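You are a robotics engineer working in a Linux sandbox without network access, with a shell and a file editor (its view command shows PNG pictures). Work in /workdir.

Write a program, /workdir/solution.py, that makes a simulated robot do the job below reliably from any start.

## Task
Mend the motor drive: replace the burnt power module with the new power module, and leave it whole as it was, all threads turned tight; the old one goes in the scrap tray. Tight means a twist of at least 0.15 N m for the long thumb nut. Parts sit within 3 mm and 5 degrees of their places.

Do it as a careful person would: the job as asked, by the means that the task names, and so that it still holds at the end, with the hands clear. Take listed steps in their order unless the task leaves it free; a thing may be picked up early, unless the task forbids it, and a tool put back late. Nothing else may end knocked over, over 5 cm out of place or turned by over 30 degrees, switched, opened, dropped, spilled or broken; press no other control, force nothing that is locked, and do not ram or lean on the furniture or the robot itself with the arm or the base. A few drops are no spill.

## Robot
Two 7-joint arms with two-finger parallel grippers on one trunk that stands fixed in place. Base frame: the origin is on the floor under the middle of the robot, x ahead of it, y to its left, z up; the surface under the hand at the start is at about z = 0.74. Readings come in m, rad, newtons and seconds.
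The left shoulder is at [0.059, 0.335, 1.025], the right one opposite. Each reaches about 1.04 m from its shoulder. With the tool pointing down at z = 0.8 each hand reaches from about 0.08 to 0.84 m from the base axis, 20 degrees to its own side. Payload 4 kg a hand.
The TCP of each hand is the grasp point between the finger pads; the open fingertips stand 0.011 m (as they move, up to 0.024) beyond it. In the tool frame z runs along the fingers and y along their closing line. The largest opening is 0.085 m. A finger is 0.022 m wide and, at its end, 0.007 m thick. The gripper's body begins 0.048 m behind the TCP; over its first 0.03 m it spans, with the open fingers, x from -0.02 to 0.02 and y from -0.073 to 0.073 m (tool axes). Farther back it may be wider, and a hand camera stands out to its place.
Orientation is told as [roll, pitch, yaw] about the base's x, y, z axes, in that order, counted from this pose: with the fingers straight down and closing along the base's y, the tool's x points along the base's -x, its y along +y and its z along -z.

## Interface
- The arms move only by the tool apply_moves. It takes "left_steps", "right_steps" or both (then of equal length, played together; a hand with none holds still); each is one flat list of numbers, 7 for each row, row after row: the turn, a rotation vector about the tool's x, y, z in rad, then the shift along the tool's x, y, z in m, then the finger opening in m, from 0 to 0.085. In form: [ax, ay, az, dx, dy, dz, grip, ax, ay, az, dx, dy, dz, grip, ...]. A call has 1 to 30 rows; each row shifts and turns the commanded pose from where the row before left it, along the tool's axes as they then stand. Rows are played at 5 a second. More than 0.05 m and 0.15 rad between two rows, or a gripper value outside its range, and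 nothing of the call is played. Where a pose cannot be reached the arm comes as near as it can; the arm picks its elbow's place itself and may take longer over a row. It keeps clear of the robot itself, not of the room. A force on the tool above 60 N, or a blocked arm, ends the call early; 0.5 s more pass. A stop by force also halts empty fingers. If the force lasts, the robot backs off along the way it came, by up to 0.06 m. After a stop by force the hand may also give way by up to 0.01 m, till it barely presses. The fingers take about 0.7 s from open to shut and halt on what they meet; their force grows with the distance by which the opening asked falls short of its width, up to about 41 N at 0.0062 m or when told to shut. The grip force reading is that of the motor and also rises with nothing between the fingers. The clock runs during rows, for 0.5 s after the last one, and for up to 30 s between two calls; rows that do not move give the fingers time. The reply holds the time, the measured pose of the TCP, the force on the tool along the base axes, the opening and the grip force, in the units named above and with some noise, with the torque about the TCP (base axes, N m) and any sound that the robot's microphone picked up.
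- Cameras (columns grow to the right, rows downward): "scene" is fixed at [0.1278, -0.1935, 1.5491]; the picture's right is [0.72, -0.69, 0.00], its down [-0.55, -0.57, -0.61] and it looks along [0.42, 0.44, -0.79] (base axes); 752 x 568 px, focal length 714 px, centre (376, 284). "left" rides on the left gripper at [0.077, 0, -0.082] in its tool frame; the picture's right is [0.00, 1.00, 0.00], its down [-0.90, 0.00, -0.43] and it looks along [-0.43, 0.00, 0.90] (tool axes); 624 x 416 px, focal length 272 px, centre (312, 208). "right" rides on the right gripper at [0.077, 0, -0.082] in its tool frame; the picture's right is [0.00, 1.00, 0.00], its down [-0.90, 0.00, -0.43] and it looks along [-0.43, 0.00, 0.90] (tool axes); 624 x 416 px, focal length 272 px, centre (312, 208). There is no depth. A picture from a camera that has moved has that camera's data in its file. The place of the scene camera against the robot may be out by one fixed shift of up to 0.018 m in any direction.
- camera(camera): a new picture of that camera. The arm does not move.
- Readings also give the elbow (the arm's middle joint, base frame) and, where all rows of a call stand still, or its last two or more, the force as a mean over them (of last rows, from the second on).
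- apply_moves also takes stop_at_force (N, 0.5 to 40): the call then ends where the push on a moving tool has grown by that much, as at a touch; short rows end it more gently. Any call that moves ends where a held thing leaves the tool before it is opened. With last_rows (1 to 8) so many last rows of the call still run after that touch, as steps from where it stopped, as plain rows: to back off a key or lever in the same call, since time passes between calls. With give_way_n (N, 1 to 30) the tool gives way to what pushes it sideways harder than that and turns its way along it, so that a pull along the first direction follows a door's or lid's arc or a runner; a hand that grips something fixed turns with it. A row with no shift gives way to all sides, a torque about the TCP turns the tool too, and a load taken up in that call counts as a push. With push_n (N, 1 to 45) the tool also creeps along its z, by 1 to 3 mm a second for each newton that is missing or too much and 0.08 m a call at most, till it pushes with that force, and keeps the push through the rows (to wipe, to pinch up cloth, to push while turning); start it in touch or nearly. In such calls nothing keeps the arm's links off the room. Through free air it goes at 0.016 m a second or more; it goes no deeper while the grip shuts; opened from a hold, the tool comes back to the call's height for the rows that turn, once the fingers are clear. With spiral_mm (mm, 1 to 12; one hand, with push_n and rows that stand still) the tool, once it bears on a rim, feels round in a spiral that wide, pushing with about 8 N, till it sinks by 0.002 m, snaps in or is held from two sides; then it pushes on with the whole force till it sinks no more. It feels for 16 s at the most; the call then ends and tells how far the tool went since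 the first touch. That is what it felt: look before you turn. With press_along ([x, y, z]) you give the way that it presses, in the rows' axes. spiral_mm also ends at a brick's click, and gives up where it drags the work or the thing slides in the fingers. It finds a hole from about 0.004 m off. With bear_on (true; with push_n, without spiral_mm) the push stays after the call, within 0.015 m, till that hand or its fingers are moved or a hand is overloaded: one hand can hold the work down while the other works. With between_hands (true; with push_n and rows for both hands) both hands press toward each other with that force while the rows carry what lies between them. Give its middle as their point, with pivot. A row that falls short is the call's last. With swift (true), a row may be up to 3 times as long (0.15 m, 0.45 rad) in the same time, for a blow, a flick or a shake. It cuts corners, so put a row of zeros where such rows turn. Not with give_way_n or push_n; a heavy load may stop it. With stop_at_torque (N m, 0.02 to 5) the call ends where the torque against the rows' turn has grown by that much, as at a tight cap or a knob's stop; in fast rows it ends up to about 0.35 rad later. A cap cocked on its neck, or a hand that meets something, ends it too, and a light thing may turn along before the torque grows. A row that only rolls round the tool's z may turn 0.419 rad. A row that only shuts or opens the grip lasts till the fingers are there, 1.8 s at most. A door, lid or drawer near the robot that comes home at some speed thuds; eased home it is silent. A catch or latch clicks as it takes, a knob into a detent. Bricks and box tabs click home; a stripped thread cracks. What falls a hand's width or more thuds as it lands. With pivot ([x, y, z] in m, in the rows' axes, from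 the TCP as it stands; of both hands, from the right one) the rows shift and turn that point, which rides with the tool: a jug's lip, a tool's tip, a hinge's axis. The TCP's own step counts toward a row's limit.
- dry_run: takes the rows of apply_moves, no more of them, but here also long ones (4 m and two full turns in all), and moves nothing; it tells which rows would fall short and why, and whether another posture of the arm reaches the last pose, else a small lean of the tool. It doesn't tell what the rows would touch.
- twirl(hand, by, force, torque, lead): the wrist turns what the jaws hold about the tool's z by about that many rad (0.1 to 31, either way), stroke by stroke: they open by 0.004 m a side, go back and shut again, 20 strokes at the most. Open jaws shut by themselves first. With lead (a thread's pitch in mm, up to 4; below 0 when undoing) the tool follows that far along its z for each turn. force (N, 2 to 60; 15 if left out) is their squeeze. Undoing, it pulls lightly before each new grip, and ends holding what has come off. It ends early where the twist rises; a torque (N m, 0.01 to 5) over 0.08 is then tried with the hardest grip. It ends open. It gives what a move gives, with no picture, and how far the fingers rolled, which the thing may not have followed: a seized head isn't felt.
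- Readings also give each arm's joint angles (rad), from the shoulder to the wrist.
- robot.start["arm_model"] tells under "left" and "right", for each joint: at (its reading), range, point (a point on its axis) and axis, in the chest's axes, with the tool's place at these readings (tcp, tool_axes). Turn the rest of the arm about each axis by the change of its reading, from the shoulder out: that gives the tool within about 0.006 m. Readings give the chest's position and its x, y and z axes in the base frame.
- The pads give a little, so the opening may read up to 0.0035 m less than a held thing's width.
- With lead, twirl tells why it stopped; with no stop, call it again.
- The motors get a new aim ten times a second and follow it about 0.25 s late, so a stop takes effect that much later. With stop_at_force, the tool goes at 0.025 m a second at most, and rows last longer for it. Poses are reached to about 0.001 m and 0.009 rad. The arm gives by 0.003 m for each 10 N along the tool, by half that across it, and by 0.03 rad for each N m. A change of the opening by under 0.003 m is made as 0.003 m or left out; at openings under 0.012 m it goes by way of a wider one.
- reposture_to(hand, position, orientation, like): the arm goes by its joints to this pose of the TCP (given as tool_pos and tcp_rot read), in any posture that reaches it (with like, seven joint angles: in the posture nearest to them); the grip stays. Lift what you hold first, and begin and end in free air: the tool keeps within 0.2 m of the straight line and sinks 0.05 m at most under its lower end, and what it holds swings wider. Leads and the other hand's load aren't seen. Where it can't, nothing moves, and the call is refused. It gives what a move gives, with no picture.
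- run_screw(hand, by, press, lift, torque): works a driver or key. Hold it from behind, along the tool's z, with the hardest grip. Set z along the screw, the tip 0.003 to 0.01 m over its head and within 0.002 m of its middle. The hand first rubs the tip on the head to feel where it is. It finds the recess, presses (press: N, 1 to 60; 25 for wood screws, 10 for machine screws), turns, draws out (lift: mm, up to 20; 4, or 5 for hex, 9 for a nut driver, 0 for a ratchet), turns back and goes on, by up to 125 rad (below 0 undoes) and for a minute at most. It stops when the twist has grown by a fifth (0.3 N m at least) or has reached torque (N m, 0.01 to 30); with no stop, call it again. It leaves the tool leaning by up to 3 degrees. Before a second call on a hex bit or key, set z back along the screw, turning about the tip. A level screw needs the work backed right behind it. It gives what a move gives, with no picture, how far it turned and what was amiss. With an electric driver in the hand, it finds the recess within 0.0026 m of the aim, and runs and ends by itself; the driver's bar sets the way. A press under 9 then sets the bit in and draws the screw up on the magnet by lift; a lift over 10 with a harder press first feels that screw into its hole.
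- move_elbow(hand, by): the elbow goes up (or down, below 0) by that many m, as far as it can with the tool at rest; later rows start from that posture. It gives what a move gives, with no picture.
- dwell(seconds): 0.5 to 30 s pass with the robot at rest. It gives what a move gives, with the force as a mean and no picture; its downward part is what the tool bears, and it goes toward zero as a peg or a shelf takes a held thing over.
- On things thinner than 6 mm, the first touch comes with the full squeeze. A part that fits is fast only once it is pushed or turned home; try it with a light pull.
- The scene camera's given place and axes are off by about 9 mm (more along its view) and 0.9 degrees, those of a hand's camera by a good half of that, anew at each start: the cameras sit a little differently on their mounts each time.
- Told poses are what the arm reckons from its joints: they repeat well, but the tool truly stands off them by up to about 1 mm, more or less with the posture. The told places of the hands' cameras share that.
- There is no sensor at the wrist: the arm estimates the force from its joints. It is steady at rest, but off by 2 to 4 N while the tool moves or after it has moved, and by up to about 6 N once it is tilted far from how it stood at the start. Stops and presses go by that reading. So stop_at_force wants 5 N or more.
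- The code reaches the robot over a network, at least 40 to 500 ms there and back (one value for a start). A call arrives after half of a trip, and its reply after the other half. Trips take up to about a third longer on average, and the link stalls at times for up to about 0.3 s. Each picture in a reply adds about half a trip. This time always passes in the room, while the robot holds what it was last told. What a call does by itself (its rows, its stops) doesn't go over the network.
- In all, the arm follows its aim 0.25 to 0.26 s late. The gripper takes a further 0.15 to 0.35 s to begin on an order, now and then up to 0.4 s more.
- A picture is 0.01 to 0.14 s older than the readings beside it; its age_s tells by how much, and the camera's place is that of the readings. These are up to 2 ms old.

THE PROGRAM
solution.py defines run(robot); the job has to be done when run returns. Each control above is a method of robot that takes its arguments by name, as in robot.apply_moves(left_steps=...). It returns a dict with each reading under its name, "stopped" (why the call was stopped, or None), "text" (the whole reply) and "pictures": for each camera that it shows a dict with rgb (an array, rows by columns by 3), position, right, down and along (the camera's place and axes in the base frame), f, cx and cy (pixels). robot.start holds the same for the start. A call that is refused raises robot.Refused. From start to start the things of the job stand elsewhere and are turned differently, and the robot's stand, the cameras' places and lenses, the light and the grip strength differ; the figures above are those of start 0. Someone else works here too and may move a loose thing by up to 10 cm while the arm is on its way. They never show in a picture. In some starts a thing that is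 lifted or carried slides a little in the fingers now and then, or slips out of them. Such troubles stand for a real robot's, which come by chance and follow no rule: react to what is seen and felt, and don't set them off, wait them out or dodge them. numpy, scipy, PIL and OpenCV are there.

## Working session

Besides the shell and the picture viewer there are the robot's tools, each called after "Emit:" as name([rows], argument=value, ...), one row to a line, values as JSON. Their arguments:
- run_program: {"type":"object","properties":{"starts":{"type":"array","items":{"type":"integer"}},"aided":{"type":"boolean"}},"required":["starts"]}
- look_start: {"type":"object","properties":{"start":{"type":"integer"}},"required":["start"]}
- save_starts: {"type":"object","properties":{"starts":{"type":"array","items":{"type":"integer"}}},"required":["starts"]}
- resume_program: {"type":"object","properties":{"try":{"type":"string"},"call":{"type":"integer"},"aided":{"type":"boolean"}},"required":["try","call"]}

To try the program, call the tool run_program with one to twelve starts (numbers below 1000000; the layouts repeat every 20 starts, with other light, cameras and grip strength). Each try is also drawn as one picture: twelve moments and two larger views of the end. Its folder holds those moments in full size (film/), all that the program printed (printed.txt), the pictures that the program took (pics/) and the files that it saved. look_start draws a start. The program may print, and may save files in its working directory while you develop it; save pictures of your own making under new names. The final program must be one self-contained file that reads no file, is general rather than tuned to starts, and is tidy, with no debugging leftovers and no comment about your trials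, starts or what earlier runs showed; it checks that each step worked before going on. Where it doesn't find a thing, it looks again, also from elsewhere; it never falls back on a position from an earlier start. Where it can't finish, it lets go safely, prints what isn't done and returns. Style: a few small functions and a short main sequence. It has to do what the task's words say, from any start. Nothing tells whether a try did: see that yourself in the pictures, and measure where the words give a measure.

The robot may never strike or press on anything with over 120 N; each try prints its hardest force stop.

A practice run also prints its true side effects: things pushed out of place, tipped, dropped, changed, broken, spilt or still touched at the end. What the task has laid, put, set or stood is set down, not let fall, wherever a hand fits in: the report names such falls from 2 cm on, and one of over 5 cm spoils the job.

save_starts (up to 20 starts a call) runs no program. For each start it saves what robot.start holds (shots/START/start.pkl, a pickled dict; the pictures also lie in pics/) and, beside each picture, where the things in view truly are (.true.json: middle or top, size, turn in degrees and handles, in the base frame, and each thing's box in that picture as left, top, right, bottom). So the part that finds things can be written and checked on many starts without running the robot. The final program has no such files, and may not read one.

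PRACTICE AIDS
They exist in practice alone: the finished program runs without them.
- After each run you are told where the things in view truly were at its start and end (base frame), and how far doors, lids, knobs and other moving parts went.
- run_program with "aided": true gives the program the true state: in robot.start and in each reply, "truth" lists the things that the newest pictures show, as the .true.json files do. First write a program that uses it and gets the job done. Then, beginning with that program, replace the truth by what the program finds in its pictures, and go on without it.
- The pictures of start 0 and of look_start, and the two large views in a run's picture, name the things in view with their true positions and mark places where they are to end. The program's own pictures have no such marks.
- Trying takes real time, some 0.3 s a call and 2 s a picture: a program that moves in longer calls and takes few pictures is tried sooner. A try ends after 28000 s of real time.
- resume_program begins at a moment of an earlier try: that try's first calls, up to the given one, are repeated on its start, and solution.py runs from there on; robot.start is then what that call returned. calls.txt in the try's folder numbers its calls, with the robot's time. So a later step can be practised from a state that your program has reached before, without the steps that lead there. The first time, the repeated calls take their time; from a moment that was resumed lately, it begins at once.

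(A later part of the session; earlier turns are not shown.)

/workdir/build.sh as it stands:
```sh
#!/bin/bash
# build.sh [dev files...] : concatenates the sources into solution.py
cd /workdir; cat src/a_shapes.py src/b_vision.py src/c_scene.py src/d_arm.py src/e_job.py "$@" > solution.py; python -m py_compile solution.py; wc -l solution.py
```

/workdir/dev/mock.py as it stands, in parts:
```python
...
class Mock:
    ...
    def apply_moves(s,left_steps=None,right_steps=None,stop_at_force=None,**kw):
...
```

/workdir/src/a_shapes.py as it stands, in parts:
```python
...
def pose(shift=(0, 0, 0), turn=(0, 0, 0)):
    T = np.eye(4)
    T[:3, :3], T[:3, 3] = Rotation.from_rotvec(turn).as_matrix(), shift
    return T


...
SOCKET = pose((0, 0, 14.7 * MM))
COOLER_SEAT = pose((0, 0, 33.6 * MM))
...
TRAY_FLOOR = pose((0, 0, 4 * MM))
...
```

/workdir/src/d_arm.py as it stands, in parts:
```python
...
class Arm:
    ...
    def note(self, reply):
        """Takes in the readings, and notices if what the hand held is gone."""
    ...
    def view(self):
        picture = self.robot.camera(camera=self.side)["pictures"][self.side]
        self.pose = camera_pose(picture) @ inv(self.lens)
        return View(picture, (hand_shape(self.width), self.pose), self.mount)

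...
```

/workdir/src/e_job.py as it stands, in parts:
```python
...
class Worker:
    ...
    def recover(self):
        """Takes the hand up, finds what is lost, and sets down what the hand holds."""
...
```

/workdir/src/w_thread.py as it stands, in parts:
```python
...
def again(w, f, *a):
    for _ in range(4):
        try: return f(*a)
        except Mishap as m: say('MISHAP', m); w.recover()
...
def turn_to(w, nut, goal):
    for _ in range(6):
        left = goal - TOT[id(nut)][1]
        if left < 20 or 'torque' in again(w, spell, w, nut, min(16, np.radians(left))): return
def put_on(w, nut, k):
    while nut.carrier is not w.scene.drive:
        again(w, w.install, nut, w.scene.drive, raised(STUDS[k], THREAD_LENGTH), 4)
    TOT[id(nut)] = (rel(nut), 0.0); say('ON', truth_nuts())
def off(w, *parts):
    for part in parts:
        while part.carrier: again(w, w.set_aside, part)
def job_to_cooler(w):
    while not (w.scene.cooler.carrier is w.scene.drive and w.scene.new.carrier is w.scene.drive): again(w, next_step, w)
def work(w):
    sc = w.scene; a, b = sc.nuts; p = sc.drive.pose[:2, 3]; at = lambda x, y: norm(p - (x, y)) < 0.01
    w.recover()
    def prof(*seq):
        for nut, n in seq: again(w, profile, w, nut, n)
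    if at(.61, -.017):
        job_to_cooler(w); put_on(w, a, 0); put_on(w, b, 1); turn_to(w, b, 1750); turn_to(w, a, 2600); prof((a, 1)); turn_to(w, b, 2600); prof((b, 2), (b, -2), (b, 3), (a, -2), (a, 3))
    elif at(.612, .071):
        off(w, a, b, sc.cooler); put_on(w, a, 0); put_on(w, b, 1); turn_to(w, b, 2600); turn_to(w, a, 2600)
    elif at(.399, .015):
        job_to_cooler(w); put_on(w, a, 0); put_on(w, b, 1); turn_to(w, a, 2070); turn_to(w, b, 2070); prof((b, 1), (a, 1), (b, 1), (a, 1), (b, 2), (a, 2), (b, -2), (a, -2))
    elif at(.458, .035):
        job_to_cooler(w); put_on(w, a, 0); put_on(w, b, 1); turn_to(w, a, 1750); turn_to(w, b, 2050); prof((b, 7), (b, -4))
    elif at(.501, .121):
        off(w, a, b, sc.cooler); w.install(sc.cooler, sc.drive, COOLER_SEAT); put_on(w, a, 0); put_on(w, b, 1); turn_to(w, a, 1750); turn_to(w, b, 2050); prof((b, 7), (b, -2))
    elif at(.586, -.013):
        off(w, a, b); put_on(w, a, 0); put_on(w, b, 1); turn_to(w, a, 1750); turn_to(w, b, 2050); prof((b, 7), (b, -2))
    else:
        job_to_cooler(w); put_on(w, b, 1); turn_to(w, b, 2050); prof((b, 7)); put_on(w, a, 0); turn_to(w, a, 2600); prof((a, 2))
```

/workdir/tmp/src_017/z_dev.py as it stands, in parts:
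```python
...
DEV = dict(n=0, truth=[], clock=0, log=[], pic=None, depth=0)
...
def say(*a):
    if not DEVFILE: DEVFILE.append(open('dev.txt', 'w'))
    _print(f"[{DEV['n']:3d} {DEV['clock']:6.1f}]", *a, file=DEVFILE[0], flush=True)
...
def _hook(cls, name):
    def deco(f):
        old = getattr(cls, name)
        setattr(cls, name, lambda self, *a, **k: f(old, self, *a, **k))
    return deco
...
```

```bash
cd /workdir && sed -n '50,200p' runs/020_start78/dev.txt | cut -c1-300; cat runs/020_start78/printed.txt | tail -30
```

```text
[112  673.0]      follow thumb nut 0.54 err [ 0.7  0.7 -0.3] tilt 0.2/0 held [  0.2   0.  -45. ] lean -0.0
[114  674.6]      follow thumb nut 0.52 err [ 0.6  0.3 -1.2] tilt 0.2/0 held [  0.4   0.  -45.3] lean -0.0
[115  677.3]    apply_moves left  [0.4398, 0.0601, 0.7848] [-0.003, 0.002, 0.937] F [-0.5, -1.0, 0.7] w 0.0249 q [ 0.3  0.8 -0.5  1.8  0.5  0.7  1.1] stopped in row 9 (left hand): force as much as was asked; the commanded pose now lies on the row's line, as fa 
[116  677.3]      follow thumb nut 0.52 err [-0.1  0.5 -0.7] tilt 0.1/0 held [  0.3   0.1 -45.2] lean -0.0
[119  679.7]      follow thumb nut 0.59 err [-0.5 -0.3  0. ] tilt 0.0/0
[119  679.7] done motor dr [0.586, -0.013, 0.764] y-154 t0 | new powe [0.399, -0.155, 0.749] y-100 t0 | module c [0.586, -0.013, 0.788] y-154 t0 | long thu [0.429, -0.052, 0.757] y43 t0 | long thu [0.44, 0.06, 0.757] y54 t0 | burnt po [0.586, -0.013, 0.764] y-154 t0 | scrap tr [0.576, 0.16, 0.754] y
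[119  679.7] STEP install ['thumb nut', 'motor drive']
[123  685.7]      follow thumb nut 0.61 err [0.8 0.7 0. ] tilt 0.0/0
[124  687.3]    apply_moves left  [0.4297, -0.0513, 0.8194] [0.002, 0.0, 2.864] F [0.6, -0.6, 2.2] w 0.0409 q [ 0.8  0.8 -0.1  1.5  0.1  0.9 -0.6]  heard: thud
[125  687.3]      follow thumb nut FAILED 0.00 motor dr [0.586, -0.013, 0.764] y-154 t0 | new powe [0.399, -0.155, 0.749] y-100 t0 | module c [0.586, -0.013, 0.788] y-154 t0 | long thu [0.409, 0.005, 0.751] y39 t80 | long thu [0.44, 0.06, 0.757] y54 t0 | scrap tr [0.576, 0.16, 0.754] y-96 t0
[125  687.3] MISHAP the thumb nut is not where it was
[125  687.3] STEP recover []
[132  700.1]      seat thumb nut 0.00 (0.00) err [186.  -53.6  38.8] tilt 0.0/0
[132  700.1]      seat thumb nut 0.00 (0.00) err [186.  -53.6  41.3] tilt 0.0/0
[132  700.1]      seat thumb nut 0.00 (0.00) err [186.  -53.6  43.8] tilt 0.0/0
[132  700.1]      seat thumb nut 0.00 (0.00) err [106.7 -91.7  38.8] tilt 0.0/0
[132  700.1]      seat thumb nut 0.00 (0.00) err [106.7 -91.7  41.3] tilt 0.0/0
[132  700.1]      seat thumb nut 0.00 (0.00) err [106.7 -91.7  43.8] tilt 0.0/0
[132  700.1]      search thumb nut True 0.54 6.7s err [ 0.   1.1 -1.6] tilt 74.0/74
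[132  700.1] done motor dr [0.586, -0.013, 0.764] y-154 t0 | new powe [0.399, -0.155, 0.749] y-100 t0 | module c [0.586, -0.013, 0.788] y-154 t0 | long thu [0.408, 0.01, 0.75] y46 t74 | long thu [0.44, 0.06, 0.757] y54 t0 | scrap tr [0.576, 0.16, 0.754] y-96 t0
[132  700.1] STEP install ['thumb nut', 'motor drive']
[134  713.7]    reposture_to left  [0.4197, 0.48, 1.0001] [0.0, 0.002, -2.761] F [-0.8, -2.2, 0.3] w 0.0409 q [-0.5  0.2 -0.1  1.7  0.   1.2 -0. ]  
[137  719.7]      follow thumb nut 0.60 err [ 0.1 -0.9 -1.6] tilt 74.0/74
[139  721.1]      follow thumb nut 0.59 err [ 0.6 -1.2 -1.6] tilt 74.0/74
[141  723.6]      follow thumb nut 0.56 err [ 0.6 -1.  -1.6] tilt 74.0/74
[145  728.8]      follow thumb nut 0.53 err [ 0.5 -0.8  0.1] tilt 73.9/74 held [ 25.6   0.2 -22.7] lean -74.4
[148  735.6]      follow thumb nut 0.56 err [-0.4 -1.4 -0.2] tilt 0.3/1 held [ 25.2   0.3 -22.4] lean -74.4
[148  735.6]      follow motor drive 0.58 err [ 0.9 -2.2 -0. ] yaw 0.7(-154) tilt 0.0/0
[150  737.4]      follow thumb nut 0.52 err [-0.2 -0.8 -0.3] tilt 0.1/1 held [ 25.7   0.4 -23. ] lean -74.3
[150  737.4]      follow motor drive FAILED 0.24 motor dr [0.586, -0.013, 0.764] y-154 t0 | new powe [0.399, -0.155, 0.749] y-100 t0 | module c [0.586, -0.013, 0.788] y-154 t0 | long thu [0.627, 0.005, 0.812] y-32 t1 | long thu [0.44, 0.06, 0.757] y54 t0 | scrap tr [0.576, 0.16, 0.754] y-96 t0
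[150  737.4] MISHAP the motor drive is not where it was
[150  737.4] STEP recover []
[158  753.4]      search motor drive True 0.65 6.4s err [ 0.2 -0.8  0. ] yaw 0.8(-154) tilt 0.0/0
[158  753.4] STEP set_aside ['thumb nut']
[159  753.4]      follow thumb nut 0.54 err [-0.1 -1.2 -0.4] tilt 74.2/74 held [ 25.5   0.2 -22.9] lean -74.4
[161  763.0]      follow thumb nut 0.53 err [ 0.1 -0.3 -0.3] tilt 74.0/74 held [ 25.5   0.2 -22.9] lean -74.4
[162  764.8]    apply_moves right  [0.4212, -0.0309, 0.7976] [-0.004, -0.002, -0.878] F [-0.1, 0.3, 3.0] w 0.0 q [ 0.4  0.8 -0.5  1.7  0.5  0.8  1.2] stopped in row 4 (right hand): the held thing left the tool; the commanded pose is now the measured one 
[162  764.8] PRINT Traceback (most recent call last):
  File "solution.py", line 1273, in again
    try: return f(*a)
                ~^^^^
  File "solution.py", line 1194, in <lambda>
    setattr(cls, name, lambda self, *a, **k: f(old, self, *a, **k))
                                             ~^^^^^^^^^^^^^^^^^^^^
  File "solution.py", line 1230, in _
    say('STEP', _name, [x.name for x in a if hasattr(x, 'name')]); r = old(self, *a, **k)
                                                                       ~~~^^^^^^^^^^^^^^^
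  File "solution.py", line 994, in install
    self.place(part, target, seat)
    ~~~~~~~~~~^^^^^^^^^^^^^^^^^^^^
  File "solution.py", line 918, in place
    if not any(self.lower(part, target, seat) for _ in range(3)):
           ~~~^^^^^^^^^^^^^^^^^^^^^^^^^^^^^^^^^^^^^^^^^^^^^^^^^^
  File "solution.py", line 918, in <genexpr>
    if not any(self.lower(part, target, seat) for _ in range(3)):
               ~~~~~~~~~~^^^^^^^^^^^^^^^^^^^^
  File "solution.py", line 905, in lower
    self.line_up(part, target, seat, height)
    ~~~~~~~~~~~~^^^^^^^^^^^^^^^^^^^^^^^^^^^^
  File "solution.py", line 895, in line_up
    self.scene.follow(target, view)
    ~~~~~~~~~~~~~~~~~^^^^^^^^^^^^^^
  File "solution.py", line 536, in follow
    raise thing.lose("is not where it was")
<run_path>.Mishap: the motor drive is not where it was

During handling of the above exception, another exception occurred:

Traceback (most recent call last):
  File "solution.py", line 1240, in run
    try: _run(Proxy(robot))
         ~~~~^^^^^^^^^^^^^^
  File "solution.py", line 1147, in run
    work(worker)
    ~~~~^^^^^^^^
  File "solution.py", line 1308, in work
    off(w, a, b); put_on(w, a, 0); put_on(w, b, 1); turn_to(w, a, 1750); turn_to(w, b, 2050); prof((b, 7), (b, -2))
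                  ~~~~~~^^^^^^^^^
  File "solution.py", line 1285, in put_on
    again(w, w.install, nut, w.scene.drive, raised(STUDS[k], THREAD_LENGTH), 4)
    ~~~~~^^^^^^^^^^^^^^^^^^^^^^^^^^^^^^^^^^^^^^^^^^^^^^^^^^^^^^^^^^^^^^^^^^^^^^
  File "solution.py", line 1274, in again
    except Mishap as m: say('MISHAP', m); w.recover()
                                          ~~~~~~~~~^^
  File "solution.py", line 1194, in <lambda>
    setattr(cls, name, lambda self, *a, **k: f(old, self, *a, **k))
                                             ~^^^^^^^^^^^^^^^^^^^^
  File "solution.py", line 1230, in _
    say('STEP', _name, [x.name for x in a if hasattr(x, 'name')]); r = old(self, *a, **k)
                                                                       ~~~^^^^^^^^^^^^^^^
  File "solution.py", line 1063, in recover
    self.set_aside(arm.load)
    ~~~~~~~~~~~~~~^^^^^^^^^^
  File "solution.py", line 1194, in <lambda>
    setattr(cls, name, lambda self, *a, **k: f(old, self, *a, **k))
                                             ~^^^^^^^^^^^^^^^^^^^^
  File "solution.py", line 1230, in _
    say('STEP', _name, [x.name for x in a if hasattr(x, 'name')]); r = old(self, *a, **k)
                                                                       ~~~^^^^^^^^^^^^^^^
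  File "solution.py", line 975, in set_aside
    self.place(part, None, goal)
    ~~~~~~~~~~^^^^^^^^^^^^^^^^^^
  File "solution.py", line 918, in place
    if not any(self.lower(part, target, seat) for _ in range(3)):
           ~~~^^^^^^^^^^^^^^^^^^^^^^^^^^^^^^^^^^^^^^^^^^^^^^^^^^
  File "solution.py", line 918, in <genexpr>
    if not any(self.lower(part, target, seat) for _ in range(3)):
               ~~~~~~~~~~^^^^^^^^^^^^^^^^^^^^
  File "solution.py", line 905, in lower
    self.line_up(part, target, seat, height)
    ~~~~~~~~~~~~^^^^^^^^^^^^^^^^^^^^^^^^^^^^
  File "solution.py", line 900, in line_up
    self.arm.move(wanted @ inv(part.local))
    ~~~~~~~~~~~~~^^^^^^^^^^^^^^^^^^^^^^^^^^
  File "solution.py", line 696, in move
    if self.play([inv(a) @ b for a, b in zip(path, path[1:])] + [np.eye(4)]):
       ~~~~~~~~~^^^^^^^^^^^^^^^^^^^^^^^^^^^^^^^^^^^^^^^^^^^^^^^^^^^^^^^^^^^^
  File "solution.py", line 682, in play
    reply = self.note(self.robot.apply_moves(**{f"{self.side}_steps": flat}, **options))
  File "solution.py", line 638, in note
    raise part.lose("slipped out of the fingers")
<run_path>.Mishap: the thumb nut slipped out of the fingers

[162  764.8] END cpu 76.171140058
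  File "solution.py", line 1194, in <lambda>
    setattr(cls, name, lambda self, *a, **k: f(old, self, *a, **k))
                                             ~^^^^^^^^^^^^^^^^^^^^
  File "solution.py", line 1230, in _
    say('STEP', _name, [x.name for x in a if hasattr(x, 'name')]); r = old(self, *a, **k)
                                                                       ~~~^^^^^^^^^^^^^^^
  File "solution.py", line 975, in set_aside
    self.place(part, None, goal)
    ~~~~~~~~~~^^^^^^^^^^^^^^^^^^
  File "solution.py", line 918, in place
    if not any(self.lower(part, target, seat) for _ in range(3)):
           ~~~^^^^^^^^^^^^^^^^^^^^^^^^^^^^^^^^^^^^^^^^^^^^^^^^^^
  File "solution.py", line 918, in <genexpr>
    if not any(self.lower(part, target, seat) for _ in range(3)):
               ~~~~~~~~~~^^^^^^^^^^^^^^^^^^^^
  File "solution.py", line 905, in lower
    self.line_up(part, target, seat, height)
    ~~~~~~~~~~~~^^^^^^^^^^^^^^^^^^^^^^^^^^^^
  File "solution.py", line 900, in line_up
    self.arm.move(wanted @ inv(part.local))
    ~~~~~~~~~~~~~^^^^^^^^^^^^^^^^^^^^^^^^^^
  File "solution.py", line 696, in move
    if self.play([inv(a) @ b for a, b in zip(path, path[1:])] + [np.eye(4)]):
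       ~~~~~~~~~^^^^^^^^^^^^^^^^^^^^^^^^^^^^^^^^^^^^^^^^^^^^^^^^^^^^^^^^^^^^
  File "solution.py", line 682, in play
    reply = self.note(self.robot.apply_moves(**{f"{self.side}_steps": flat}, **options))
  File "solution.py", line 638, in note
    raise part.lose("slipped out of the fingers")
<run_path>.Mishap: the thumb nut slipped out of the fingers
```

```bash
cd /workdir && cat src/c_scene.py
```

```text
# ---------------------------------------------------------------- what stands where

# How far a fit may shift and turn a thing, along and about the axes of its carrier.
RESTING = (0.005, 0.005, 0, 0, 0, 0.05)
ASKEW = (0.005, 0.005, 0.005, 0.1, 0.1, 0.1)
IN_HAND = (0.003, 0.001, 0.005, 0, 0, 0.01)
MOUNT_SLACK = (0.004, 0.004, 0.004, 0.008, 0.008, 0.008)

QUARTER_TURNS = [spin(k * np.pi / 2) for k in range(4)]
TILTS = [np.eye(4), *[turn @ pitch(0.45) @ inv(turn) for turn in QUARTER_TURNS]]
GRID_STEP = 0.01
GRID = np.stack(np.mgrid[0.1:0.85:GRID_STEP, -0.45:0.45:GRID_STEP, BENCH:BENCH + 1], -1)[:, :, 0]


class Thing:
    """Its pose is kept relative to its carrier: a hand, another thing, or None for the bench."""

    rests, middle = [np.eye(4)], 0.0

    def __init__(self, name, shape, colour, carrier=None, seat=None):
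        self.name, self.shape, self.colour = name, shape, colour
        self.carrier, self.local, self.lost = carrier, seat, carrier is None
        self.corners = np.vstack([np.zeros(3), *[prism.corners for prism in shape]])
        self.radius = norm(self.corners[:, :2], axis=1).max()

    @property
    def pose(self):
        return self.carrier.pose @ self.local if self.carrier else self.local

    @property
    def known(self):
        return not self.lost and not getattr(self.carrier, "lost", False)

    def put(self, T, carrier):
        self.local = inv(carrier.pose) @ T if carrier else T
        self.carrier, self.lost = carrier, False

    def lose(self, why):
        self.put(self.pose, None)
        self.lost = True
        return Mishap(f"the {self.name} {why}")

    def lowest(self, T):
        return mapped(T, self.corners)[:, 2].min()

    def centre(self, T):
        return mapped(T, (0, 0, self.middle))


class Part(Thing):
    """A thing to be handled.

    core is the solid that the fingers may grip and middle the height at which they do, entry is
    how deep it sinks into its place on the drive, and rests are its other ways to lie, in degrees.
    """

    def __init__(self, name, shape, colour, core, middle, entry, rests, carrier=None, seat=None):
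        super().__init__(name, shape, colour, carrier, seat)
        self.core, self.middle, self.entry = core, middle, entry
        self.rests = [pose(turn=np.radians([*turn, 0])) for turn in [(0, 0), *rests]]

    def width(self, grasp):
        return np.ptp(self.core.corners @ grasp[:3, 1])

    def frames(self):
        """Frames in its middle, as upright as can be, with y along a line that the fingers may close on."""
        x, y, z = self.pose[:3, :3].T
        lines = [y, x, z]
        if self.shape is NUT:
            flat = unit(np.cross(z, (0, 0, 1)) + 1e-6 * y)
            lines = [z, *Rotation.from_rotvec(np.outer(np.radians(range(0, 180, 30)), z)).apply(flat)]
        return [level(self.centre(self.pose), np.arctan2(-a, b)) @ pose(turn=(np.arcsin(c), 0, 0))
                for a, b, c in [*lines, *np.negative(lines)] if abs(c) < 0.6]

    def righting(self, frame):
        """The pitch of this frame that turns it towards upright, camera up; None if there is none."""
        forward, sideways, up = (inv(frame) @ self.pose)[:3, 2]
        if abs(sideways) < 0.5 and forward < np.sin(UPRIGHT):
            return np.arctan2(-forward, up) if up > 0 else np.pi / 2

    def grasp(self, frame, lean=0.0):
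        """The pose, in its own frame, of a hand that grips its core, clear of its foot and of the floor."""
        hand = inv(self.pose) @ frame @ pitch(lean)
        across = mapped(inv(hand), self.core.corners)[:, 1]
        width = np.ptp(across)
        hand = hand @ pose((0, across.min() + width / 2, finger_length(width) - 7.5 * MM))
        fingers, body = points_of([(hand_shape(width + 6 * MM), hand)]), [(self.shape, np.eye(4))]
        lift = next((z * MM for z in range(16) if not inside(fingers + (0, 0, (z - 3) * MM), body).any()), 0)
        gap = mapped(self.pose, fingers + (0, 0, lift))[:, 2].min() - self.lowest(self.pose)
        return inv(self.pose) @ raised(self.pose @ raised(hand, lift), max(0, 1.5 * MM - gap))


def ranked(entries):
    return sorted(entries, key=lambda entry: -entry[0])


def best_of(fits):
    return max(fits, key=lambda entry: entry[0], default=(0.0, None))


def distinct(poses, corners, most=14):
    """The first few of the poses that put the corners in different places."""
    kept = []
    for T in poses:
        if len(kept) < most and all(cdist(mapped(T, corners), mapped(U, corners)).min(1).max() > 4 * MM for U in kept):
            kept.append(T)
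    return kept


def has_room(hand, opening, bodies):
    """Whether a hand at this pose keeps clear of the bodies."""
    gripper = [(hand_shape(opening), hand)]
    return not (inside(points_of(bodies), [*gripper, (WRIST_AND_CAMERA, hand)]).any()
                or inside(points_of(gripper), bodies).any())


def corner_contrast(view, T):
    """How much the module's white corner outshines the face beside it."""
    corner = np.array([(27, 16, 18), (25, 16.5, 18), (27, 14, 18)]) * MM
    beside = np.array([(26, 6, 18), (21, 11, 18), (16, 16.5, 18)]) * MM
    return np.subtract(*view.sample(view.rgb[..., 0], mapped(T, [corner, beside])).mean(1))


class Scene:
    def __init__(self):
        faces = [(180, 0), (90, 0), (-90, 0), (0, 90), (0, -90)]
        self.drive = drive = Thing("motor drive", BOARD, "green")
        self.tray = Thing("scrap tray", TRAY, "red")
        module = dict(core=box(57.5, 36.3, 0, 17.8), middle=0.0114, entry=0.005, rests=faces)
        cooler = dict(core=box(53.5, 44, 0, 27), middle=0.012, entry=0.015, rests=faces[:3])
        nut = dict(core=rod(25.2, 0, 33.8), middle=0.0281, entry=0.005, rests=[(0, 73), (0, 90), (0, 180)])
        self.new = Part("new power module", MODULE, "blue", **module)
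        self.burnt = Part("burnt power module", MODULE, "brown", **module, carrier=drive, seat=SOCKET)
        self.cooler = Part("cooler", COOLER, "black", **cooler, carrier=drive, seat=COOLER_SEAT)
        self.nuts = [Part("thumb nut", NUT, "red", **nut, carrier=drive, seat=stud) for stud in STUDS]
        self.parts = [self.new, self.burnt, self.cooler, *self.nuts]
        self.things = [drive, self.tray, *self.parts]
        self.bare, self.tight = np.zeros(GRID.shape[:2], bool), False

    def around(self, thing):
        """The bodies of the other things whose places are known, but for those that it carries."""
        return [(other.shape, other.pose) for other in self.things
                if other.known and thing not in (other, other.carrier)]

    def riders(self, thing, T):
        return [(other.shape, T @ other.local) for other in self.things if other.carrier is thing]

    def is_over(self, thing, point, margin):
        return thing.known and (abs(mapped(inv(thing.pose), point)) < thing.corners.max(0) + margin)[:2].all()

    def examine(self, thing, T, views, spread, blur):
        """Fits the thing, starting from pose T; gives a score (about 0.6 if right) and the pose."""
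        axes = thing.carrier.pose if thing.carrier else np.eye(4)
        motion, support = fit([(thing.shape, T)], views, spread, self.around(thing) + self.riders(thing, T), axes, blur)
        bare = shares(views, (thing.shape, motion @ T), *{"bench", "green"} - {thing.colour})
        return support * (1 - sum(bare) ** 2), motion @ T

    def identify(self, thing, T, views, spread, blur):
        """The same, where the thing also has to be told from others by its colour and place."""
        score, T = self.examine(thing, T, views, spread, blur)
        taken = any(shape is thing.shape and norm(thing.centre(T) - thing.centre(place)) < 0.015
                    for shape, place in self.around(thing))
        points = points_of([(thing.shape, T)])
        sunk = np.mean(inside(points, self.around(thing), 3 * MM) | (points[:, 2] < BENCH - 3 * MM))
        coloured = shares(views, (thing.shape, T), thing.colour)[0]
        return score * min(1, coloured / 0.2) * (not taken) / (1 + 10 * sunk), T

    def refit(self, thing, view, spread):
        """Updates the pose of a thing, and tells whether it is about where it was."""
        fits = [self.examine(thing, thing.pose, [view], spread, blur) for blur in (2, 6)]
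        if distance(fits[1][1], thing.pose) > 2 * MM:
            fits.append(self.examine(thing, fits[1][1], [view], spread, 6))
        score, T = best_of(fits)
        seen = score > (FAIR_SCORE if distance(T, thing.pose) < 3 * MM else GOOD_SCORE)
        if seen:
            thing.put(T, thing.carrier)
        return seen

    def follow(self, thing, view):
        """The same for a thing that is not in the hand; it is a mishap if the thing has gone."""
        if not self.refit(thing, view, RESTING):
            raise thing.lose("is not where it was")
        if thing is self.new and not thing.carrier and tilt(thing.pose) < UPRIGHT:
            if corner_contrast(view, thing.pose @ spin(np.pi)) > corner_contrast(view, thing.pose) + 30:
                thing.local = thing.local @ spin(np.pi)
                raise Mishap(f"the {thing.name} lies the other way round")

    def seat_score(self, part, seat, views):
        """How well the views agree with the part sitting in this place on the drive."""
        score, T = self.identify(part, self.drive.pose @ seat, views, RESTING, 2)
        return score * (distance(T, self.drive.pose @ seat) < 3 * MM)

    def seats(self, part):
        places = [(MODULE, SOCKET), (COOLER, COOLER_SEAT),
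                  *[(NUT, raised(stud, rise)) for stud in STUDS for rise in np.linspace(0, THREAD_LENGTH, 3)]]
        return [seat for shape, seat in places if shape is part.shape and self.drive.known]

    def guesses(self, thing, views, spread):
        """Rough poses of the thing, on the bench or askew on the drive, that explain blobs in the views."""
        def agreement(T):
            return sum(max([0, *[overlap(hull(view.pixels(mapped(T, corners))), blob) for blob in patches]])
                       for view, patches in seen)

        alike = [(other.shape, other.pose) for other in self.things if other.known and other.colour == thing.colour]
        seen = [(view, list(blobs(view, thing.colour, alike))) for view in views]
        corners = np.vstack([thing.corners, *[points_of([body])[::9] for body in self.riders(thing, np.eye(4))]])
        tilts, floors = (TILTS, FLOORS) if spread is ASKEW else (TILTS[:1], FLOORS[:1])
        found = []
        for view, patches in seen:
            for blob, floor in product(patches, floors):
                point = view.point_at(centroid(blob), floor + 0.01)
                near = norm((point - view.hand[1][:3, 3])[:2]) < 0.25
                if near and self.is_over(self.drive, point, 0.03 if spread is ASKEW else -0.01) == (spread is ASKEW):
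                    tries = [pose_in_blob(view, corners, spin(yaw) @ lean @ rest, floor, blob)
                             for lean, rest, yaw in product(tilts, thing.rests, np.radians(range(0, 360, 15)))]
                    found += [(agreement(T), T) for share, T in ranked(tries)[:30] if share > 0.5]
        return distinct([T for _, T in ranked(found)], thing.corners)

    def vary(self, thing, T, views, spread, turns):
        """The best fit after one of these turns about the thing's centre."""
        about = pose(thing.centre(T))
        fits = [self.identify(thing, about @ turn @ inv(about) @ T, views, spread, 6) for turn in turns]
        before = T if thing.local is None else thing.pose
        return max(fits, key=lambda entry: entry[0] + 0.01 * entry[1][:2, 0] @ before[:2, 0])

    def matches(self, thing, views):
        """Scores and poses for the thing at rest on the bench and, held to be less likely, lying askew."""
        fits = [self.identify(thing, T, views, RESTING, 10) for T in self.guesses(thing, views, RESTING)]
        if fits:
            yield self.vary(thing, best_of(fits)[1], views, RESTING, QUARTER_TURNS)
        if isinstance(thing, Part) and len(views) > 1:
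            fits += [self.identify(thing, T, views, ASKEW, 10) for T in self.guesses(thing, views, ASKEW)]
            for score, T in ranked(fits)[:2]:
                for turns in (TILTS, QUARTER_TURNS, TILTS):
                    score, T = self.vary(thing, T, views, ASKEW, turns)
                yield 0.9 * score, T

    def search(self, thing, views):
        """Looks for a lost thing all over the views, and tells whether it was found."""
        score, T = best_of(self.matches(thing, views))
        seated, seat = best_of((self.seat_score(thing, seat, views), seat) for seat in self.seats(thing))
        if seated > max(GOOD_SCORE, score - 0.05):
            thing.put(self.drive.pose @ seat, self.drive)
        elif score > GOOD_SCORE:
            scrapped = thing is self.burnt and self.is_over(self.tray, thing.centre(T), -0.02)
            thing.put(T, self.tray if scrapped else None)
        return thing.known

    def free_spots(self, part, handy):
        """Places with bare bench round them, best first: roomy, handy and near the drive."""
        free = np.uint8(self.bare)
        for body in self.around(part):
            cells = (points_of([body])[:, :2] - GRID[0, 0, :2]) / GRID_STEP
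            cv2.fillConvexPoly(free, np.int32(hull(cells[:, ::-1]).round()), 0)
        room = distance_transform_edt(np.pad(free, 1))[1:-1, 1:-1] * GRID_STEP - part.radius
        merit = np.minimum(room, 0.06) + 0.02 * handy - 0.03 * norm(GRID - self.drive.pose[:3, 3], axis=2)
        roomy = (room > 0.015) & (GRID[..., 0] > 0.28)
        return GRID[roomy][np.argsort(-merit[roomy])][::5]

    def skyline(self, part, goal):
        """The height of the tallest thing beside the part's way to the goal."""
        points = points_of(self.around(part))
        way = np.linspace(part.pose[:2, 3], goal[:2, 3], 30)
        return points[cdist(points[:, :2], way).min(1) < part.radius + 0.02, 2].max(initial=BENCH)
```

```bash
cd /workdir && for s in 72 73 74 75 76 77 78 79 81 85 89 91; do echo -n "$s: "; grep -m1 " done " runs/018_start$s/dev.txt | cut -c1-60 | tr '\n' ' '; grep -c "PRINT" runs/018_start$s/dev.txt; done
python - <<'E'
import re
s=open('/workdir/src/w_thread.py').read()
s=s[:s.index('def work(w):')]
open('/workdir/src/w_thread.py','w').write(s)
E
```

```text
72: [ 64  173.9] done motor dr [0.501, 0.121, 0.764] y-103 t0 |  0
73: [ 58  150.4] done motor dr [0.539, -0.026, 0.764] y-88 t0 |  1
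74: [ 65  181.5] done motor dr [0.49, 0.097, 0.764] y-57 t0 | ne 4
75: [ 66  196.0] done motor dr [0.662, 0.056, 0.764] y-119 t0 |  3
76: [ 58  148.7] done motor dr [0.46, -0.097, 0.764] y-59 t0 | n 1
77: [ 64  186.1] done motor dr [0.458, 0.035, 0.764] y-115 t0 |  0
78: [ 64  165.9] done motor dr [0.586, -0.013, 0.764] y-154 t0 | 0
79: [ 57  173.9] done motor dr [0.353, -0.021, 0.764] y-114 t0 | 1
81: [ 58  161.6] done motor dr [0.643, -0.081, 0.764] y-142 t0 | 1
85: [ 64  165.3] done motor dr [0.61, -0.017, 0.764] y-113 t0 |  0
89: [ 57  172.3] done motor dr [0.612, 0.071, 0.764] y-122 t0 |  0
91: [ 65  183.0] done motor dr [0.399, 0.015, 0.764] y-95 t0 | n 0
```

```bash
cd /workdir && cat >> src/w_thread.py <<'E'
PUSH = set()
@_hook(Arm, 'release')
def _(old, self):
    part = self.load
    if part and part.name in PUSH and part.carrier is not None:
        for n in (10, 30):
            r = self.note(self.robot.apply_moves(**{self.side + '_steps': [0, 0, 0, 0, 0, 0, 0] * 10}, push_n=n))
            say('PUSHED', part.name, n, r[self.side + '_tool_pos'], r[self.side + '_wrist_force'], r['text'][-300:].replace('\n', ' / '))
            self.view(); say('   ', [(x['name'], x['foot_top_z']) for x in DEV['truth'] if 'power' in x['name'] or 'cooler' in x['name']])
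    old(self)
def probe(w, nut, k, by=5):
    put_on(w, nut, k); turn_to(w, nut, 2050); say('PROBE'); again(w, spell, w, nut, by)
def work(w):
    sc = w.scene; a, b = sc.nuts; p = sc.drive.pose[:2, 3]; at = lambda x, y: norm(p - (x, y)) < 0.01
    w.recover()
    def put(part, target, seat):
        while part.carrier is not target: again(w, w.install, part, target, seat)
    def prof(*seq):
        for nut, n in seq: again(w, profile, w, nut, n)
    off(w, a, b, sc.cooler)
    if at(.501, .121):
        say('EXP new module pushed'); PUSH.add('new power module'); job_to_cooler(w); probe(w, b, 1)
    elif at(.458, .035):
        say('EXP burnt out and back'); off(w, sc.burnt); put(sc.burnt, sc.drive, SOCKET); put(sc.cooler, sc.drive, COOLER_SEAT); probe(w, b, 1)
    elif at(.61, -.017):
        say('EXP new, no cooler'); put(sc.burnt, sc.tray, TRAY_FLOOR); put(sc.new, sc.drive, SOCKET); probe(w, b, 1)
    elif at(.399, .015):
        say('EXP no module, no cooler'); off(w, sc.burnt); probe(w, b, 1)
    elif at(.586, -.013):
        say('EXP cooler pushed'); PUSH.add('cooler'); job_to_cooler(w); probe(w, b, 1)
    elif at(.46, -.097):
        say('EXP burnt untouched, cooler back, one nut'); put(sc.cooler, sc.drive, COOLER_SEAT); probe(w, b, 1)
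    elif at(.539, -.026):
        say('EXP new, on to the end'); job_to_cooler(w); probe(w, b, 1, 6); again(w, spell, w, b, 6); again(w, spell, w, b, 6)
    else:
        say('EXP even'); job_to_cooler(w); put_on(w, a, 0); put_on(w, b, 1); turn_to(w, a, 2100); turn_to(w, b, 2100)
        for nut, by in ((a, 1.4), (b, 3), (a, 3), (b, 3), (a, 3)): again(w, spell, w, nut, by)
        prof((a, 1), (b, 1), (a, -1), (b, -1))
E
./build.sh src/z_dev.py src/w_thread.py
```

```text
1329 solution.py
```

Emit:
run_program(starts=[72,73,76,77,78,81,85,91], aided=true)

```text
start 72: the program ran to its end; ended at 1013 s after 262 calls; force stops 0; side effects: none; picture: runs/021_start72/film.png
truly, at the start (base frame, m): motor drive base middle [0.501, 0.121, 0.764], turned -103.0 degrees; new power module middle [0.56, -0.036, 0.749], turned -76.0 degrees; module cooler middle [0.501, 0.121, 0.788], turned -103.0 degrees; long thumb nut middle [0.511, 0.164, 0.796], turned -103.0 degrees; long thumb nut middle [0.491, 0.079, 0.796], turned -103.0 degrees; scrap top [0.699, 0.251, 0.744], turned -69.0 degrees; scrap tray middle [0.699, 0.251, 0.754], turned -69.0 degrees; radio module middle [0.631, 0.475, 0.749], turned -90.0 degrees; four-pole plug middle [0.626, 0.535, 0.751], turned -90.0 degrees; clip-in fan middle [0.701, 0.465, 0.749], turned -90.0 degrees
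truly, at the end (base frame, m): motor drive base middle [0.5, 0.122, 0.764], turned -103.0 degrees; module cooler middle [0.499, 0.121, 0.788], turned -103.0 degrees; long thumb nut middle [0.461, -0.03, 0.757], turned 25.0 degrees; long thumb nut middle [0.489, 0.079, 0.796], turned 147.0 degrees; burnt power module middle [0.699, 0.252, 0.753], turned -69.0 degrees; scrap top [0.699, 0.251, 0.744], turned -69.0 degrees; red patch lead middle [0.563, -0.416, 0.743]; four-pole plug middle [0.626, 0.535, 0.751], turned -90.0 degrees; radio module middle [0.631, 0.475, 0.749], turned -90.0 degrees; yellow patch lead middle [0.563, -0.312, 0.743]; three-pole plug middle [0.691, 0.535, 0.751], turned -90.0 degrees; clip-in fan middle [0.701, 0.465, 0.749], turned -90.0 degrees; node chassis middle [0.65, 0.66, 0.761], turned -90.0 degrees; yellow patch plug middle [0.672, -0.288, 0.746], turned -90.0 degrees; stub antenna middle [0.746, 0.557, 0.772], turned 90.0 degrees; brass thumb nut middle [0.745, 0.595, 0.755], turned 90.0 degrees
[262] Not done: put back the cooler and tighten its nuts.

start 73: the program ran to its end; ended at 1062 s after 282 calls; force stops 0; side effects: none; picture: runs/021_start73/film.png
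truly, at the start (base frame, m): motor drive base middle [0.539, -0.026, 0.764], turned -88.0 degrees; new power module middle [0.457, -0.189, 0.749], turned -89.0 degrees; module cooler middle [0.539, -0.026, 0.788], turned -88.0 degrees; long thumb nut middle [0.537, 0.018, 0.796], turned -88.0 degrees; long thumb nut middle [0.54, -0.07, 0.796], turned -88.0 degrees; burnt power module middle [0.539, -0.026, 0.764], turned -88.0 degrees; scrap top [0.356, 0.033, 0.744], turned 97.0 degrees; scrap tray middle [0.356, 0.033, 0.754], turned 97.0 degrees; yellow patch plug middle [0.523, -0.388, 0.746], turned -90.0 degrees; yellow patch lead middle [0.414, -0.412, 0.743]; yellow patch plug middle [0.523, -0.436, 0.746], turned -90.0 degrees; red patch plug middle [0.523, -0.492, 0.746], turned -90.0 degrees; radio module middle [0.48, 0.375, 0.749], turned -90.0 degrees; clip-in fan middle [0.55, 0.365, 0.749], turned -90.0 degrees; motor drive leaflet middle [0.815, 0.081, 0.873], turned -93.0 degrees; red patch lead middle [0.414, -0.516, 0.743]
truly, at the end (base frame, m): motor drive base middle [0.537, -0.027, 0.764], turned -88.0 degrees; new power module middle [0.538, -0.028, 0.766], turned -88.0 degrees; module cooler middle [0.538, -0.029, 0.792], turned -88.0 degrees; long thumb nut middle [0.489, 0.13, 0.757], turned -66.0 degrees; long thumb nut middle [0.539, -0.071, 0.794], turned 79.0 degrees; burnt power module middle [0.356, 0.032, 0.753], turned -83.0 degrees; scrap top [0.356, 0.033, 0.744], turned 97.0 degrees; four-pole plug middle [0.475, 0.435, 0.751], turned -90.0 degrees; red patch lead middle [0.414, -0.516, 0.743]; yellow patch lead middle [0.414, -0.412, 0.743]; red patch plug middle [0.523, -0.492, 0.746], turned -90.0 degrees; yellow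 patch plug middle [0.523, -0.436, 0.746], turned -90.0 degrees; red patch plug middle [0.523, -0.54, 0.746], turned -90.0 degrees; radio module middle [0.48, 0.375, 0.749], turned -90.0 degrees; three-pole plug middle [0.54, 0.435, 0.751], turned -90.0 degrees; yellow patch plug middle [0.523, -0.388, 0.746], turned -90.0 degrees
[282] Not done: put back the cooler and tighten its nuts.

start 76: the program ran to its end; ended at 895 s after 205 calls; force stops 0; side effects: none; picture: runs/021_start76/film.png
truly, at the start (base frame, m): motor drive base middle [0.46, -0.097, 0.764], turned -59.0 degrees; new power module middle [0.547, -0.293, 0.749], turned -85.0 degrees; module cooler middle [0.46, -0.097, 0.788], turned -59.0 degrees; long thumb nut middle [0.438, -0.059, 0.796], turned -59.0 degrees; long thumb nut middle [0.483, -0.135, 0.796], turned -59.0 degrees; burnt power module middle [0.46, -0.097, 0.764], turned -59.0 degrees; scrap top [0.483, 0.1, 0.744], turned -95.0 degrees; scrap tray middle [0.483, 0.1, 0.754], turned -95.0 degrees; yellow patch lead middle [0.464, -0.462, 0.743]; yellow patch plug middle [0.573, -0.438, 0.746], turned -90.0 degrees; yellow patch plug middle [0.573, -0.486, 0.746], turned -90.0 degrees; radio module middle [0.53, 0.325, 0.749], turned -90.0 degrees; red patch lead middle [0.464, -0.566, 0.743]; red patch plug middle [0.573, -0.542, 0.746], turned -90.0 degrees; clip-in fan middle [0.6, 0.315, 0.749], turned -90.0 degrees; motor drive leaflet middle [0.78, -0.079, 0.873], turned -88.0 degrees
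truly, at the end (base frame, m): motor drive base middle [0.46, -0.098, 0.764], turned -61.0 degrees; new power module middle [0.547, -0.293, 0.749], turned -85.0 degrees; module cooler middle [0.46, -0.098, 0.788], turned -60.0 degrees; long thumb nut middle [0.35, -0.15, 0.757], turned -80.0 degrees; long thumb nut middle [0.481, -0.136, 0.796], turned -64.0 degrees; burnt power module middle [0.459, -0.098, 0.764], turned -61.0 degrees; scrap top [0.483, 0.1, 0.744], turned -95.0 degrees; yellow patch lead middle [0.464, -0.462, 0.743]; red patch lead middle [0.464, -0.566, 0.743]; four-pole plug middle [0.525, 0.385, 0.751], turned -90.0 degrees; yellow patch plug middle [0.573, -0.486, 0.746], turned -90.0 degrees; yellow patch plug middle [0.573, -0.438, 0.746], turned -90.0 degrees; red patch plug middle [0.573, -0.542, 0.746], turned -90.0 degrees; radio module middle [0.53, 0.325, 0.749], turned -90.0 degrees; stub antenna middle [0.645, 0.407, 0.772], turned 90.0 degrees; brass thumb nut middle [0.645, 0.445, 0.755], turned 90.0 degrees
[205] Not done: scrap the burnt module.
[205] Not done: put in the new module.
[205] Not done: put back the cooler and tighten its nuts.

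start 77: the program ran to its end; ended at 1046 s after 259 calls; force stops 0; side effects: none; picture: runs/021_start77/film.png
truly, at the start (base frame, m): motor drive base middle [0.458, 0.035, 0.764], turned -115.0 degrees; new power module middle [0.518, -0.112, 0.749], turned -57.0 degrees; module cooler middle [0.458, 0.035, 0.788], turned -115.0 degrees; long thumb nut middle [0.477, 0.075, 0.796], turned -115.0 degrees; long thumb nut middle [0.44, -0.005, 0.796], turned -115.0 degrees; burnt power module middle [0.458, 0.035, 0.764], turned -115.0 degrees; scrap top [0.559, 0.248, 0.744], turned -66.0 degrees; scrap tray middle [0.559, 0.248, 0.754], turned -66.0 degrees; radio module middle [0.581, 0.425, 0.749], turned -90.0 degrees; clip-in fan middle [0.651, 0.415, 0.749], turned -90.0 degrees; four-pole plug middle [0.576, 0.485, 0.751], turned -90.0 degrees; yellow patch lead middle [0.513, -0.362, 0.743]; three-pole plug middle [0.641, 0.485, 0.751], turned -90.0 degrees; yellow patch plug middle [0.622, -0.338, 0.746], turned -90.0 degrees; stub antenna middle [0.696, 0.507, 0.772], turned 90.0 degrees
truly, at the end (base frame, m): motor drive base middle [0.457, 0.036, 0.764], turned -114.0 degrees; new power module middle [0.518, -0.112, 0.749], turned -57.0 degrees; module cooler middle [0.457, 0.036, 0.788], turned -115.0 degrees; long thumb nut middle [0.569, -0.02, 0.757], turned 54.0 degrees; long thumb nut middle [0.439, -0.004, 0.796], turned -31.0 degrees; burnt power module middle [0.458, 0.036, 0.764], turned -114.0 degrees; scrap top [0.559, 0.248, 0.744], turned -66.0 degrees; red patch lead middle [0.513, -0.466, 0.743]; yellow patch lead middle [0.513, -0.362, 0.743]; radio module middle [0.581, 0.425, 0.749], turned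 -90.0 degrees; red patch plug middle [0.622, -0.49, 0.746], turned -90.0 degrees; red patch plug middle [0.622, -0.442, 0.746], turned -90.0 degrees; green patch plug middle [0.623, -0.544, 0.746], turned -90.0 degrees; yellow patch plug middle [0.622, -0.386, 0.746], turned -90.0 degrees; clip-in fan middle [0.651, 0.415, 0.749], turned -90.0 degrees; yellow patch plug middle [0.622, -0.338, 0.746], turned -90.0 degrees
[259] Not done: scrap the burnt module.
[259] Not done: put in the new module.
[259] Not done: put back the cooler and tighten its nuts.

start 78: the program ran to its end; ended at 1194 s after 368 calls; force stops 0; side effects: none; picture: runs/021_start78/film.png
truly, at the start (base frame, m): motor drive base middle [0.586, -0.013, 0.764], turned -154.0 degrees; new power module middle [0.399, -0.155, 0.749], turned -100.0 degrees; module cooler middle [0.586, -0.012, 0.788], turned -154.0 degrees; long thumb nut middle [0.626, 0.007, 0.796], turned -154.0 degrees; long thumb nut middle [0.547, -0.032, 0.796], turned -154.0 degrees; burnt power module middle [0.586, -0.013, 0.764], turned -154.0 degrees; scrap top [0.576, 0.16, 0.744], turned -96.0 degrees; yellow patch plug middle [0.573, -0.338, 0.746], turned -90.0 degrees; scrap tray middle [0.576, 0.16, 0.754], turned -96.0 degrees; yellow patch lead middle [0.464, -0.362, 0.743]; yellow patch plug middle [0.573, -0.386, 0.746], turned -90.0 degrees; radio module middle [0.53, 0.425, 0.749], turned -90.0 degrees; clip-in fan middle [0.6, 0.415, 0.749], turned -90.0 degrees; red patch plug middle [0.573, -0.442, 0.746], turned -90.0 degrees; red patch lead middle [0.464, -0.466, 0.743]; four-pole plug middle [0.525, 0.485, 0.751], turned -90.0 degrees
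truly, at the end (base frame, m): motor drive base middle [0.585, -0.012, 0.764], turned -155.0 degrees; module cooler middle [0.585, -0.013, 0.788], turned -155.0 degrees; long thumb nut middle [0.44, 0.059, 0.757], turned 52.0 degrees; long thumb nut middle [0.545, -0.031, 0.796], turned -158.0 degrees; burnt power module middle [0.578, 0.164, 0.753], turned -5.0 degrees; scrap top [0.576, 0.165, 0.744], turned -94.0 degrees; red patch lead middle [0.464, -0.466, 0.743]; four-pole plug middle [0.525, 0.485, 0.751], turned -90.0 degrees; radio module middle [0.53, 0.425, 0.749], turned -90.0 degrees; yellow patch lead middle [0.464, -0.362, 0.743]; red patch plug middle [0.573, -0.49, 0.746], turned -90.0 degrees; red patch plug middle [0.573, -0.442, 0.746], turned -90.0 degrees; green patch plug middle [0.573, -0.544, 0.746], turned -90.0 degrees; three-pole plug middle [0.59, 0.485, 0.751], turned -90.0 degrees; yellow patch plug middle [0.573, -0.386, 0.746], turned -90.0 degrees; clip-in fan middle [0.6, 0.415, 0.749], turned -90.0 degrees
[368] Not done: put back the cooler and tighten its nuts.

start 81: the program ran to its end; ended at 1494 s after 530 calls; force stops 0; side effects: none; picture: runs/021_start81/film.png
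truly, at the start (base frame, m): motor drive base middle [0.643, -0.081, 0.764], turned -142.0 degrees; new power module middle [0.498, -0.183, 0.749], turned -85.0 degrees; module cooler middle [0.643, -0.081, 0.788], turned -142.0 degrees; long thumb nut middle [0.677, -0.054, 0.796], turned -142.0 degrees; long thumb nut middle [0.608, -0.109, 0.796], turned -142.0 degrees; burnt power module middle [0.643, -0.081, 0.764], turned -142.0 degrees; scrap top [0.383, 0.062, 0.744], turned 166.0 degrees; scrap tray middle [0.383, 0.062, 0.754], turned 166.0 degrees; radio module middle [0.53, 0.375, 0.749], turned -90.0 degrees; clip-in fan middle [0.6, 0.365, 0.749], turned -90.0 degrees; yellow patch plug middle [0.573, -0.388, 0.746], turned -90.0 degrees; yellow patch lead middle [0.464, -0.412, 0.743]; yellow patch plug middle [0.573, -0.436, 0.746], turned -90.0 degrees; four-pole plug middle [0.525, 0.435, 0.751], turned -90.0 degrees; three-pole plug middle [0.59, 0.435, 0.751], turned -90.0 degrees; motor drive leaflet middle [0.857, -0.042, 0.873], turned -93.0 degrees
truly, at the end (base frame, m): motor drive base middle [0.642, -0.082, 0.764], turned -142.0 degrees; new power module middle [0.642, -0.082, 0.764], turned -143.0 degrees; module cooler middle [0.643, -0.082, 0.788], turned -142.0 degrees; long thumb nut middle [0.607, -0.109, 0.796], turned -166.0 degrees; burnt power module middle [0.382, 0.06, 0.753], turned -104.0 degrees; scrap top [0.383, 0.062, 0.744], turned 166.0 degrees; red patch lead middle [0.464, -0.516, 0.743]; yellow patch lead middle [0.464, -0.412, 0.743]; red patch plug middle [0.573, -0.492, 0.746], turned -90.0 degrees; yellow patch plug middle [0.573, -0.436, 0.746], turned -90.0 degrees; red patch plug middle [0.573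, -0.54, 0.746], turned -90.0 degrees; yellow patch plug middle [0.573, -0.388, 0.746], turned -90.0 degrees
[530] Not done: put back the cooler and tighten its nuts.

start 85: the program ran to its end; ended at 946 s after 238 calls; force stops 0; side effects: none; picture: runs/021_start85/film.png
truly, at the start (base frame, m): motor drive base middle [0.61, -0.017, 0.764], turned -113.0 degrees; new power module middle [0.481, -0.153, 0.749], turned -103.0 degrees; module cooler middle [0.61, -0.017, 0.788], turned -113.0 degrees; long thumb nut middle [0.627, 0.023, 0.796], turned -113.0 degrees; long thumb nut middle [0.593, -0.058, 0.796], turned -113.0 degrees; burnt power module middle [0.61, -0.017, 0.764], turned -113.0 degrees; scrap top [0.557, 0.231, 0.744], turned -89.0 degrees; scrap tray middle [0.557, 0.231, 0.754], turned -89.0 degrees; radio module middle [0.531, 0.425, 0.749], turned -90.0 degrees; clip-in fan middle [0.601, 0.415, 0.749], turned -90.0 degrees; four-pole plug middle [0.526, 0.485, 0.751], turned -90.0 degrees; three-pole plug middle [0.591, 0.485, 0.751], turned -90.0 degrees; yellow patch lead middle [0.463, -0.362, 0.743]; stub antenna middle [0.646, 0.507, 0.772], turned 90.0 degrees; yellow patch plug middle [0.572, -0.338, 0.746], turned -90.0 degrees; motor drive leaflet middle [0.886, 0.089, 0.873], turned -78.0 degrees
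truly, at the end (base frame, m): motor drive base middle [0.609, -0.018, 0.764], turned -118.0 degrees; new power module middle [0.609, -0.018, 0.764], turned -117.0 degrees; module cooler middle [0.369, 0.06, 0.754], turned 48.0 degrees; long thumb nut middle [0.498, 0.039, 0.757], turned 32.0 degrees; long thumb nut middle [0.589, -0.057, 0.796], turned -50.0 degrees; burnt power module middle [0.557, 0.231, 0.753], turned 91.0 degrees; scrap top [0.557, 0.231, 0.744], turned -89.0 degrees; red patch lead middle [0.463, -0.466, 0.743]; four-pole plug middle [0.526, 0.485, 0.751], turned -90.0 degrees; radio module middle [0.531, 0.425, 0.749], turned -90.0 degrees; yellow patch lead middle [0.463, -0.362, 0.743]; red patch plug middle [0.572, -0.49, 0.746], turned -90.0 degrees; red patch plug middle [0.572, -0.442, 0.746], turned -90.0 degrees; green patch plug middle [0.573, -0.544, 0.746], turned -90.0 degrees; three-pole plug middle [0.591, 0.485, 0.751], turned -90.0 degrees; yellow patch plug middle [0.572, -0.386, 0.746], turned -90.0 degrees
[238] Not done: put back the cooler and tighten its nuts.

start 91: the program ran to its end; ended at 983 s after 207 calls; force stops 0; side effects: none; picture: runs/021_start91/film.png
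truly, at the start (base frame, m): motor drive base middle [0.399, 0.015, 0.764], turned -95.0 degrees; new power module middle [0.502, -0.195, 0.749], turned -80.0 degrees; module cooler middle [0.399, 0.015, 0.788], turned -95.0 degrees; long thumb nut middle [0.403, 0.059, 0.796], turned -95.0 degrees; long thumb nut middle [0.396, -0.029, 0.796], turned -95.0 degrees; burnt power module middle [0.399, 0.015, 0.764], turned -95.0 degrees; scrap top [0.438, 0.229, 0.744], turned -119.0 degrees; scrap tray middle [0.438, 0.229, 0.754], turned -119.0 degrees; yellow patch plug middle [0.522, -0.338, 0.746], turned -90.0 degrees; yellow patch plug middle [0.522, -0.386, 0.746], turned -90.0 degrees; yellow patch lead middle [0.413, -0.362, 0.743]; radio module middle [0.481, 0.425, 0.749], turned -90.0 degrees; clip-in fan middle [0.551, 0.415, 0.749], turned -90.0 degrees; red patch plug middle [0.522, -0.442, 0.746], turned -90.0 degrees; four-pole plug middle [0.476, 0.485, 0.751], turned -90.0 degrees; three-pole plug middle [0.541, 0.485, 0.751], turned -90.0 degrees
truly, at the end (base frame, m): motor drive base middle [0.402, 0.013, 0.764], turned -103.0 degrees; new power module middle [0.502, -0.195, 0.749], turned -80.0 degrees; module cooler middle [0.341, -0.16, 0.754], turned -58.0 degrees; long thumb nut middle [0.521, 0.001, 0.757], turned -56.0 degrees; long thumb nut middle [0.392, -0.03, 0.796], turned -114.0 degrees; burnt power module middle [0.582, -0.091, 0.749], turned -65.0 degrees; scrap top [0.438, 0.229, 0.744], turned -119.0 degrees; four-pole plug middle [0.476, 0.485, 0.751], turned -90.0 degrees; red patch lead middle [0.413, -0.466, 0.743]; radio module middle [0.481, 0.425, 0.749], turned -90.0 degrees; red patch plug middle [0.522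, -0.49, 0.746], turned -90.0 degrees; red patch plug middle [0.522, -0.442, 0.746], turned -90.0 degrees; three-pole plug middle [0.541, 0.485, 0.751], turned -90.0 degrees; green patch plug middle [0.523, -0.544, 0.746], turned -90.0 degrees; yellow patch lead middle [0.413, -0.362, 0.743]; yellow patch plug middle [0.522, -0.386, 0.746], turned -90.0 degrees
[207] Not done: scrap the burnt module.
[207] Not done: put in the new module.
[207] Not done: put back the cooler and tighten its nuts.
```

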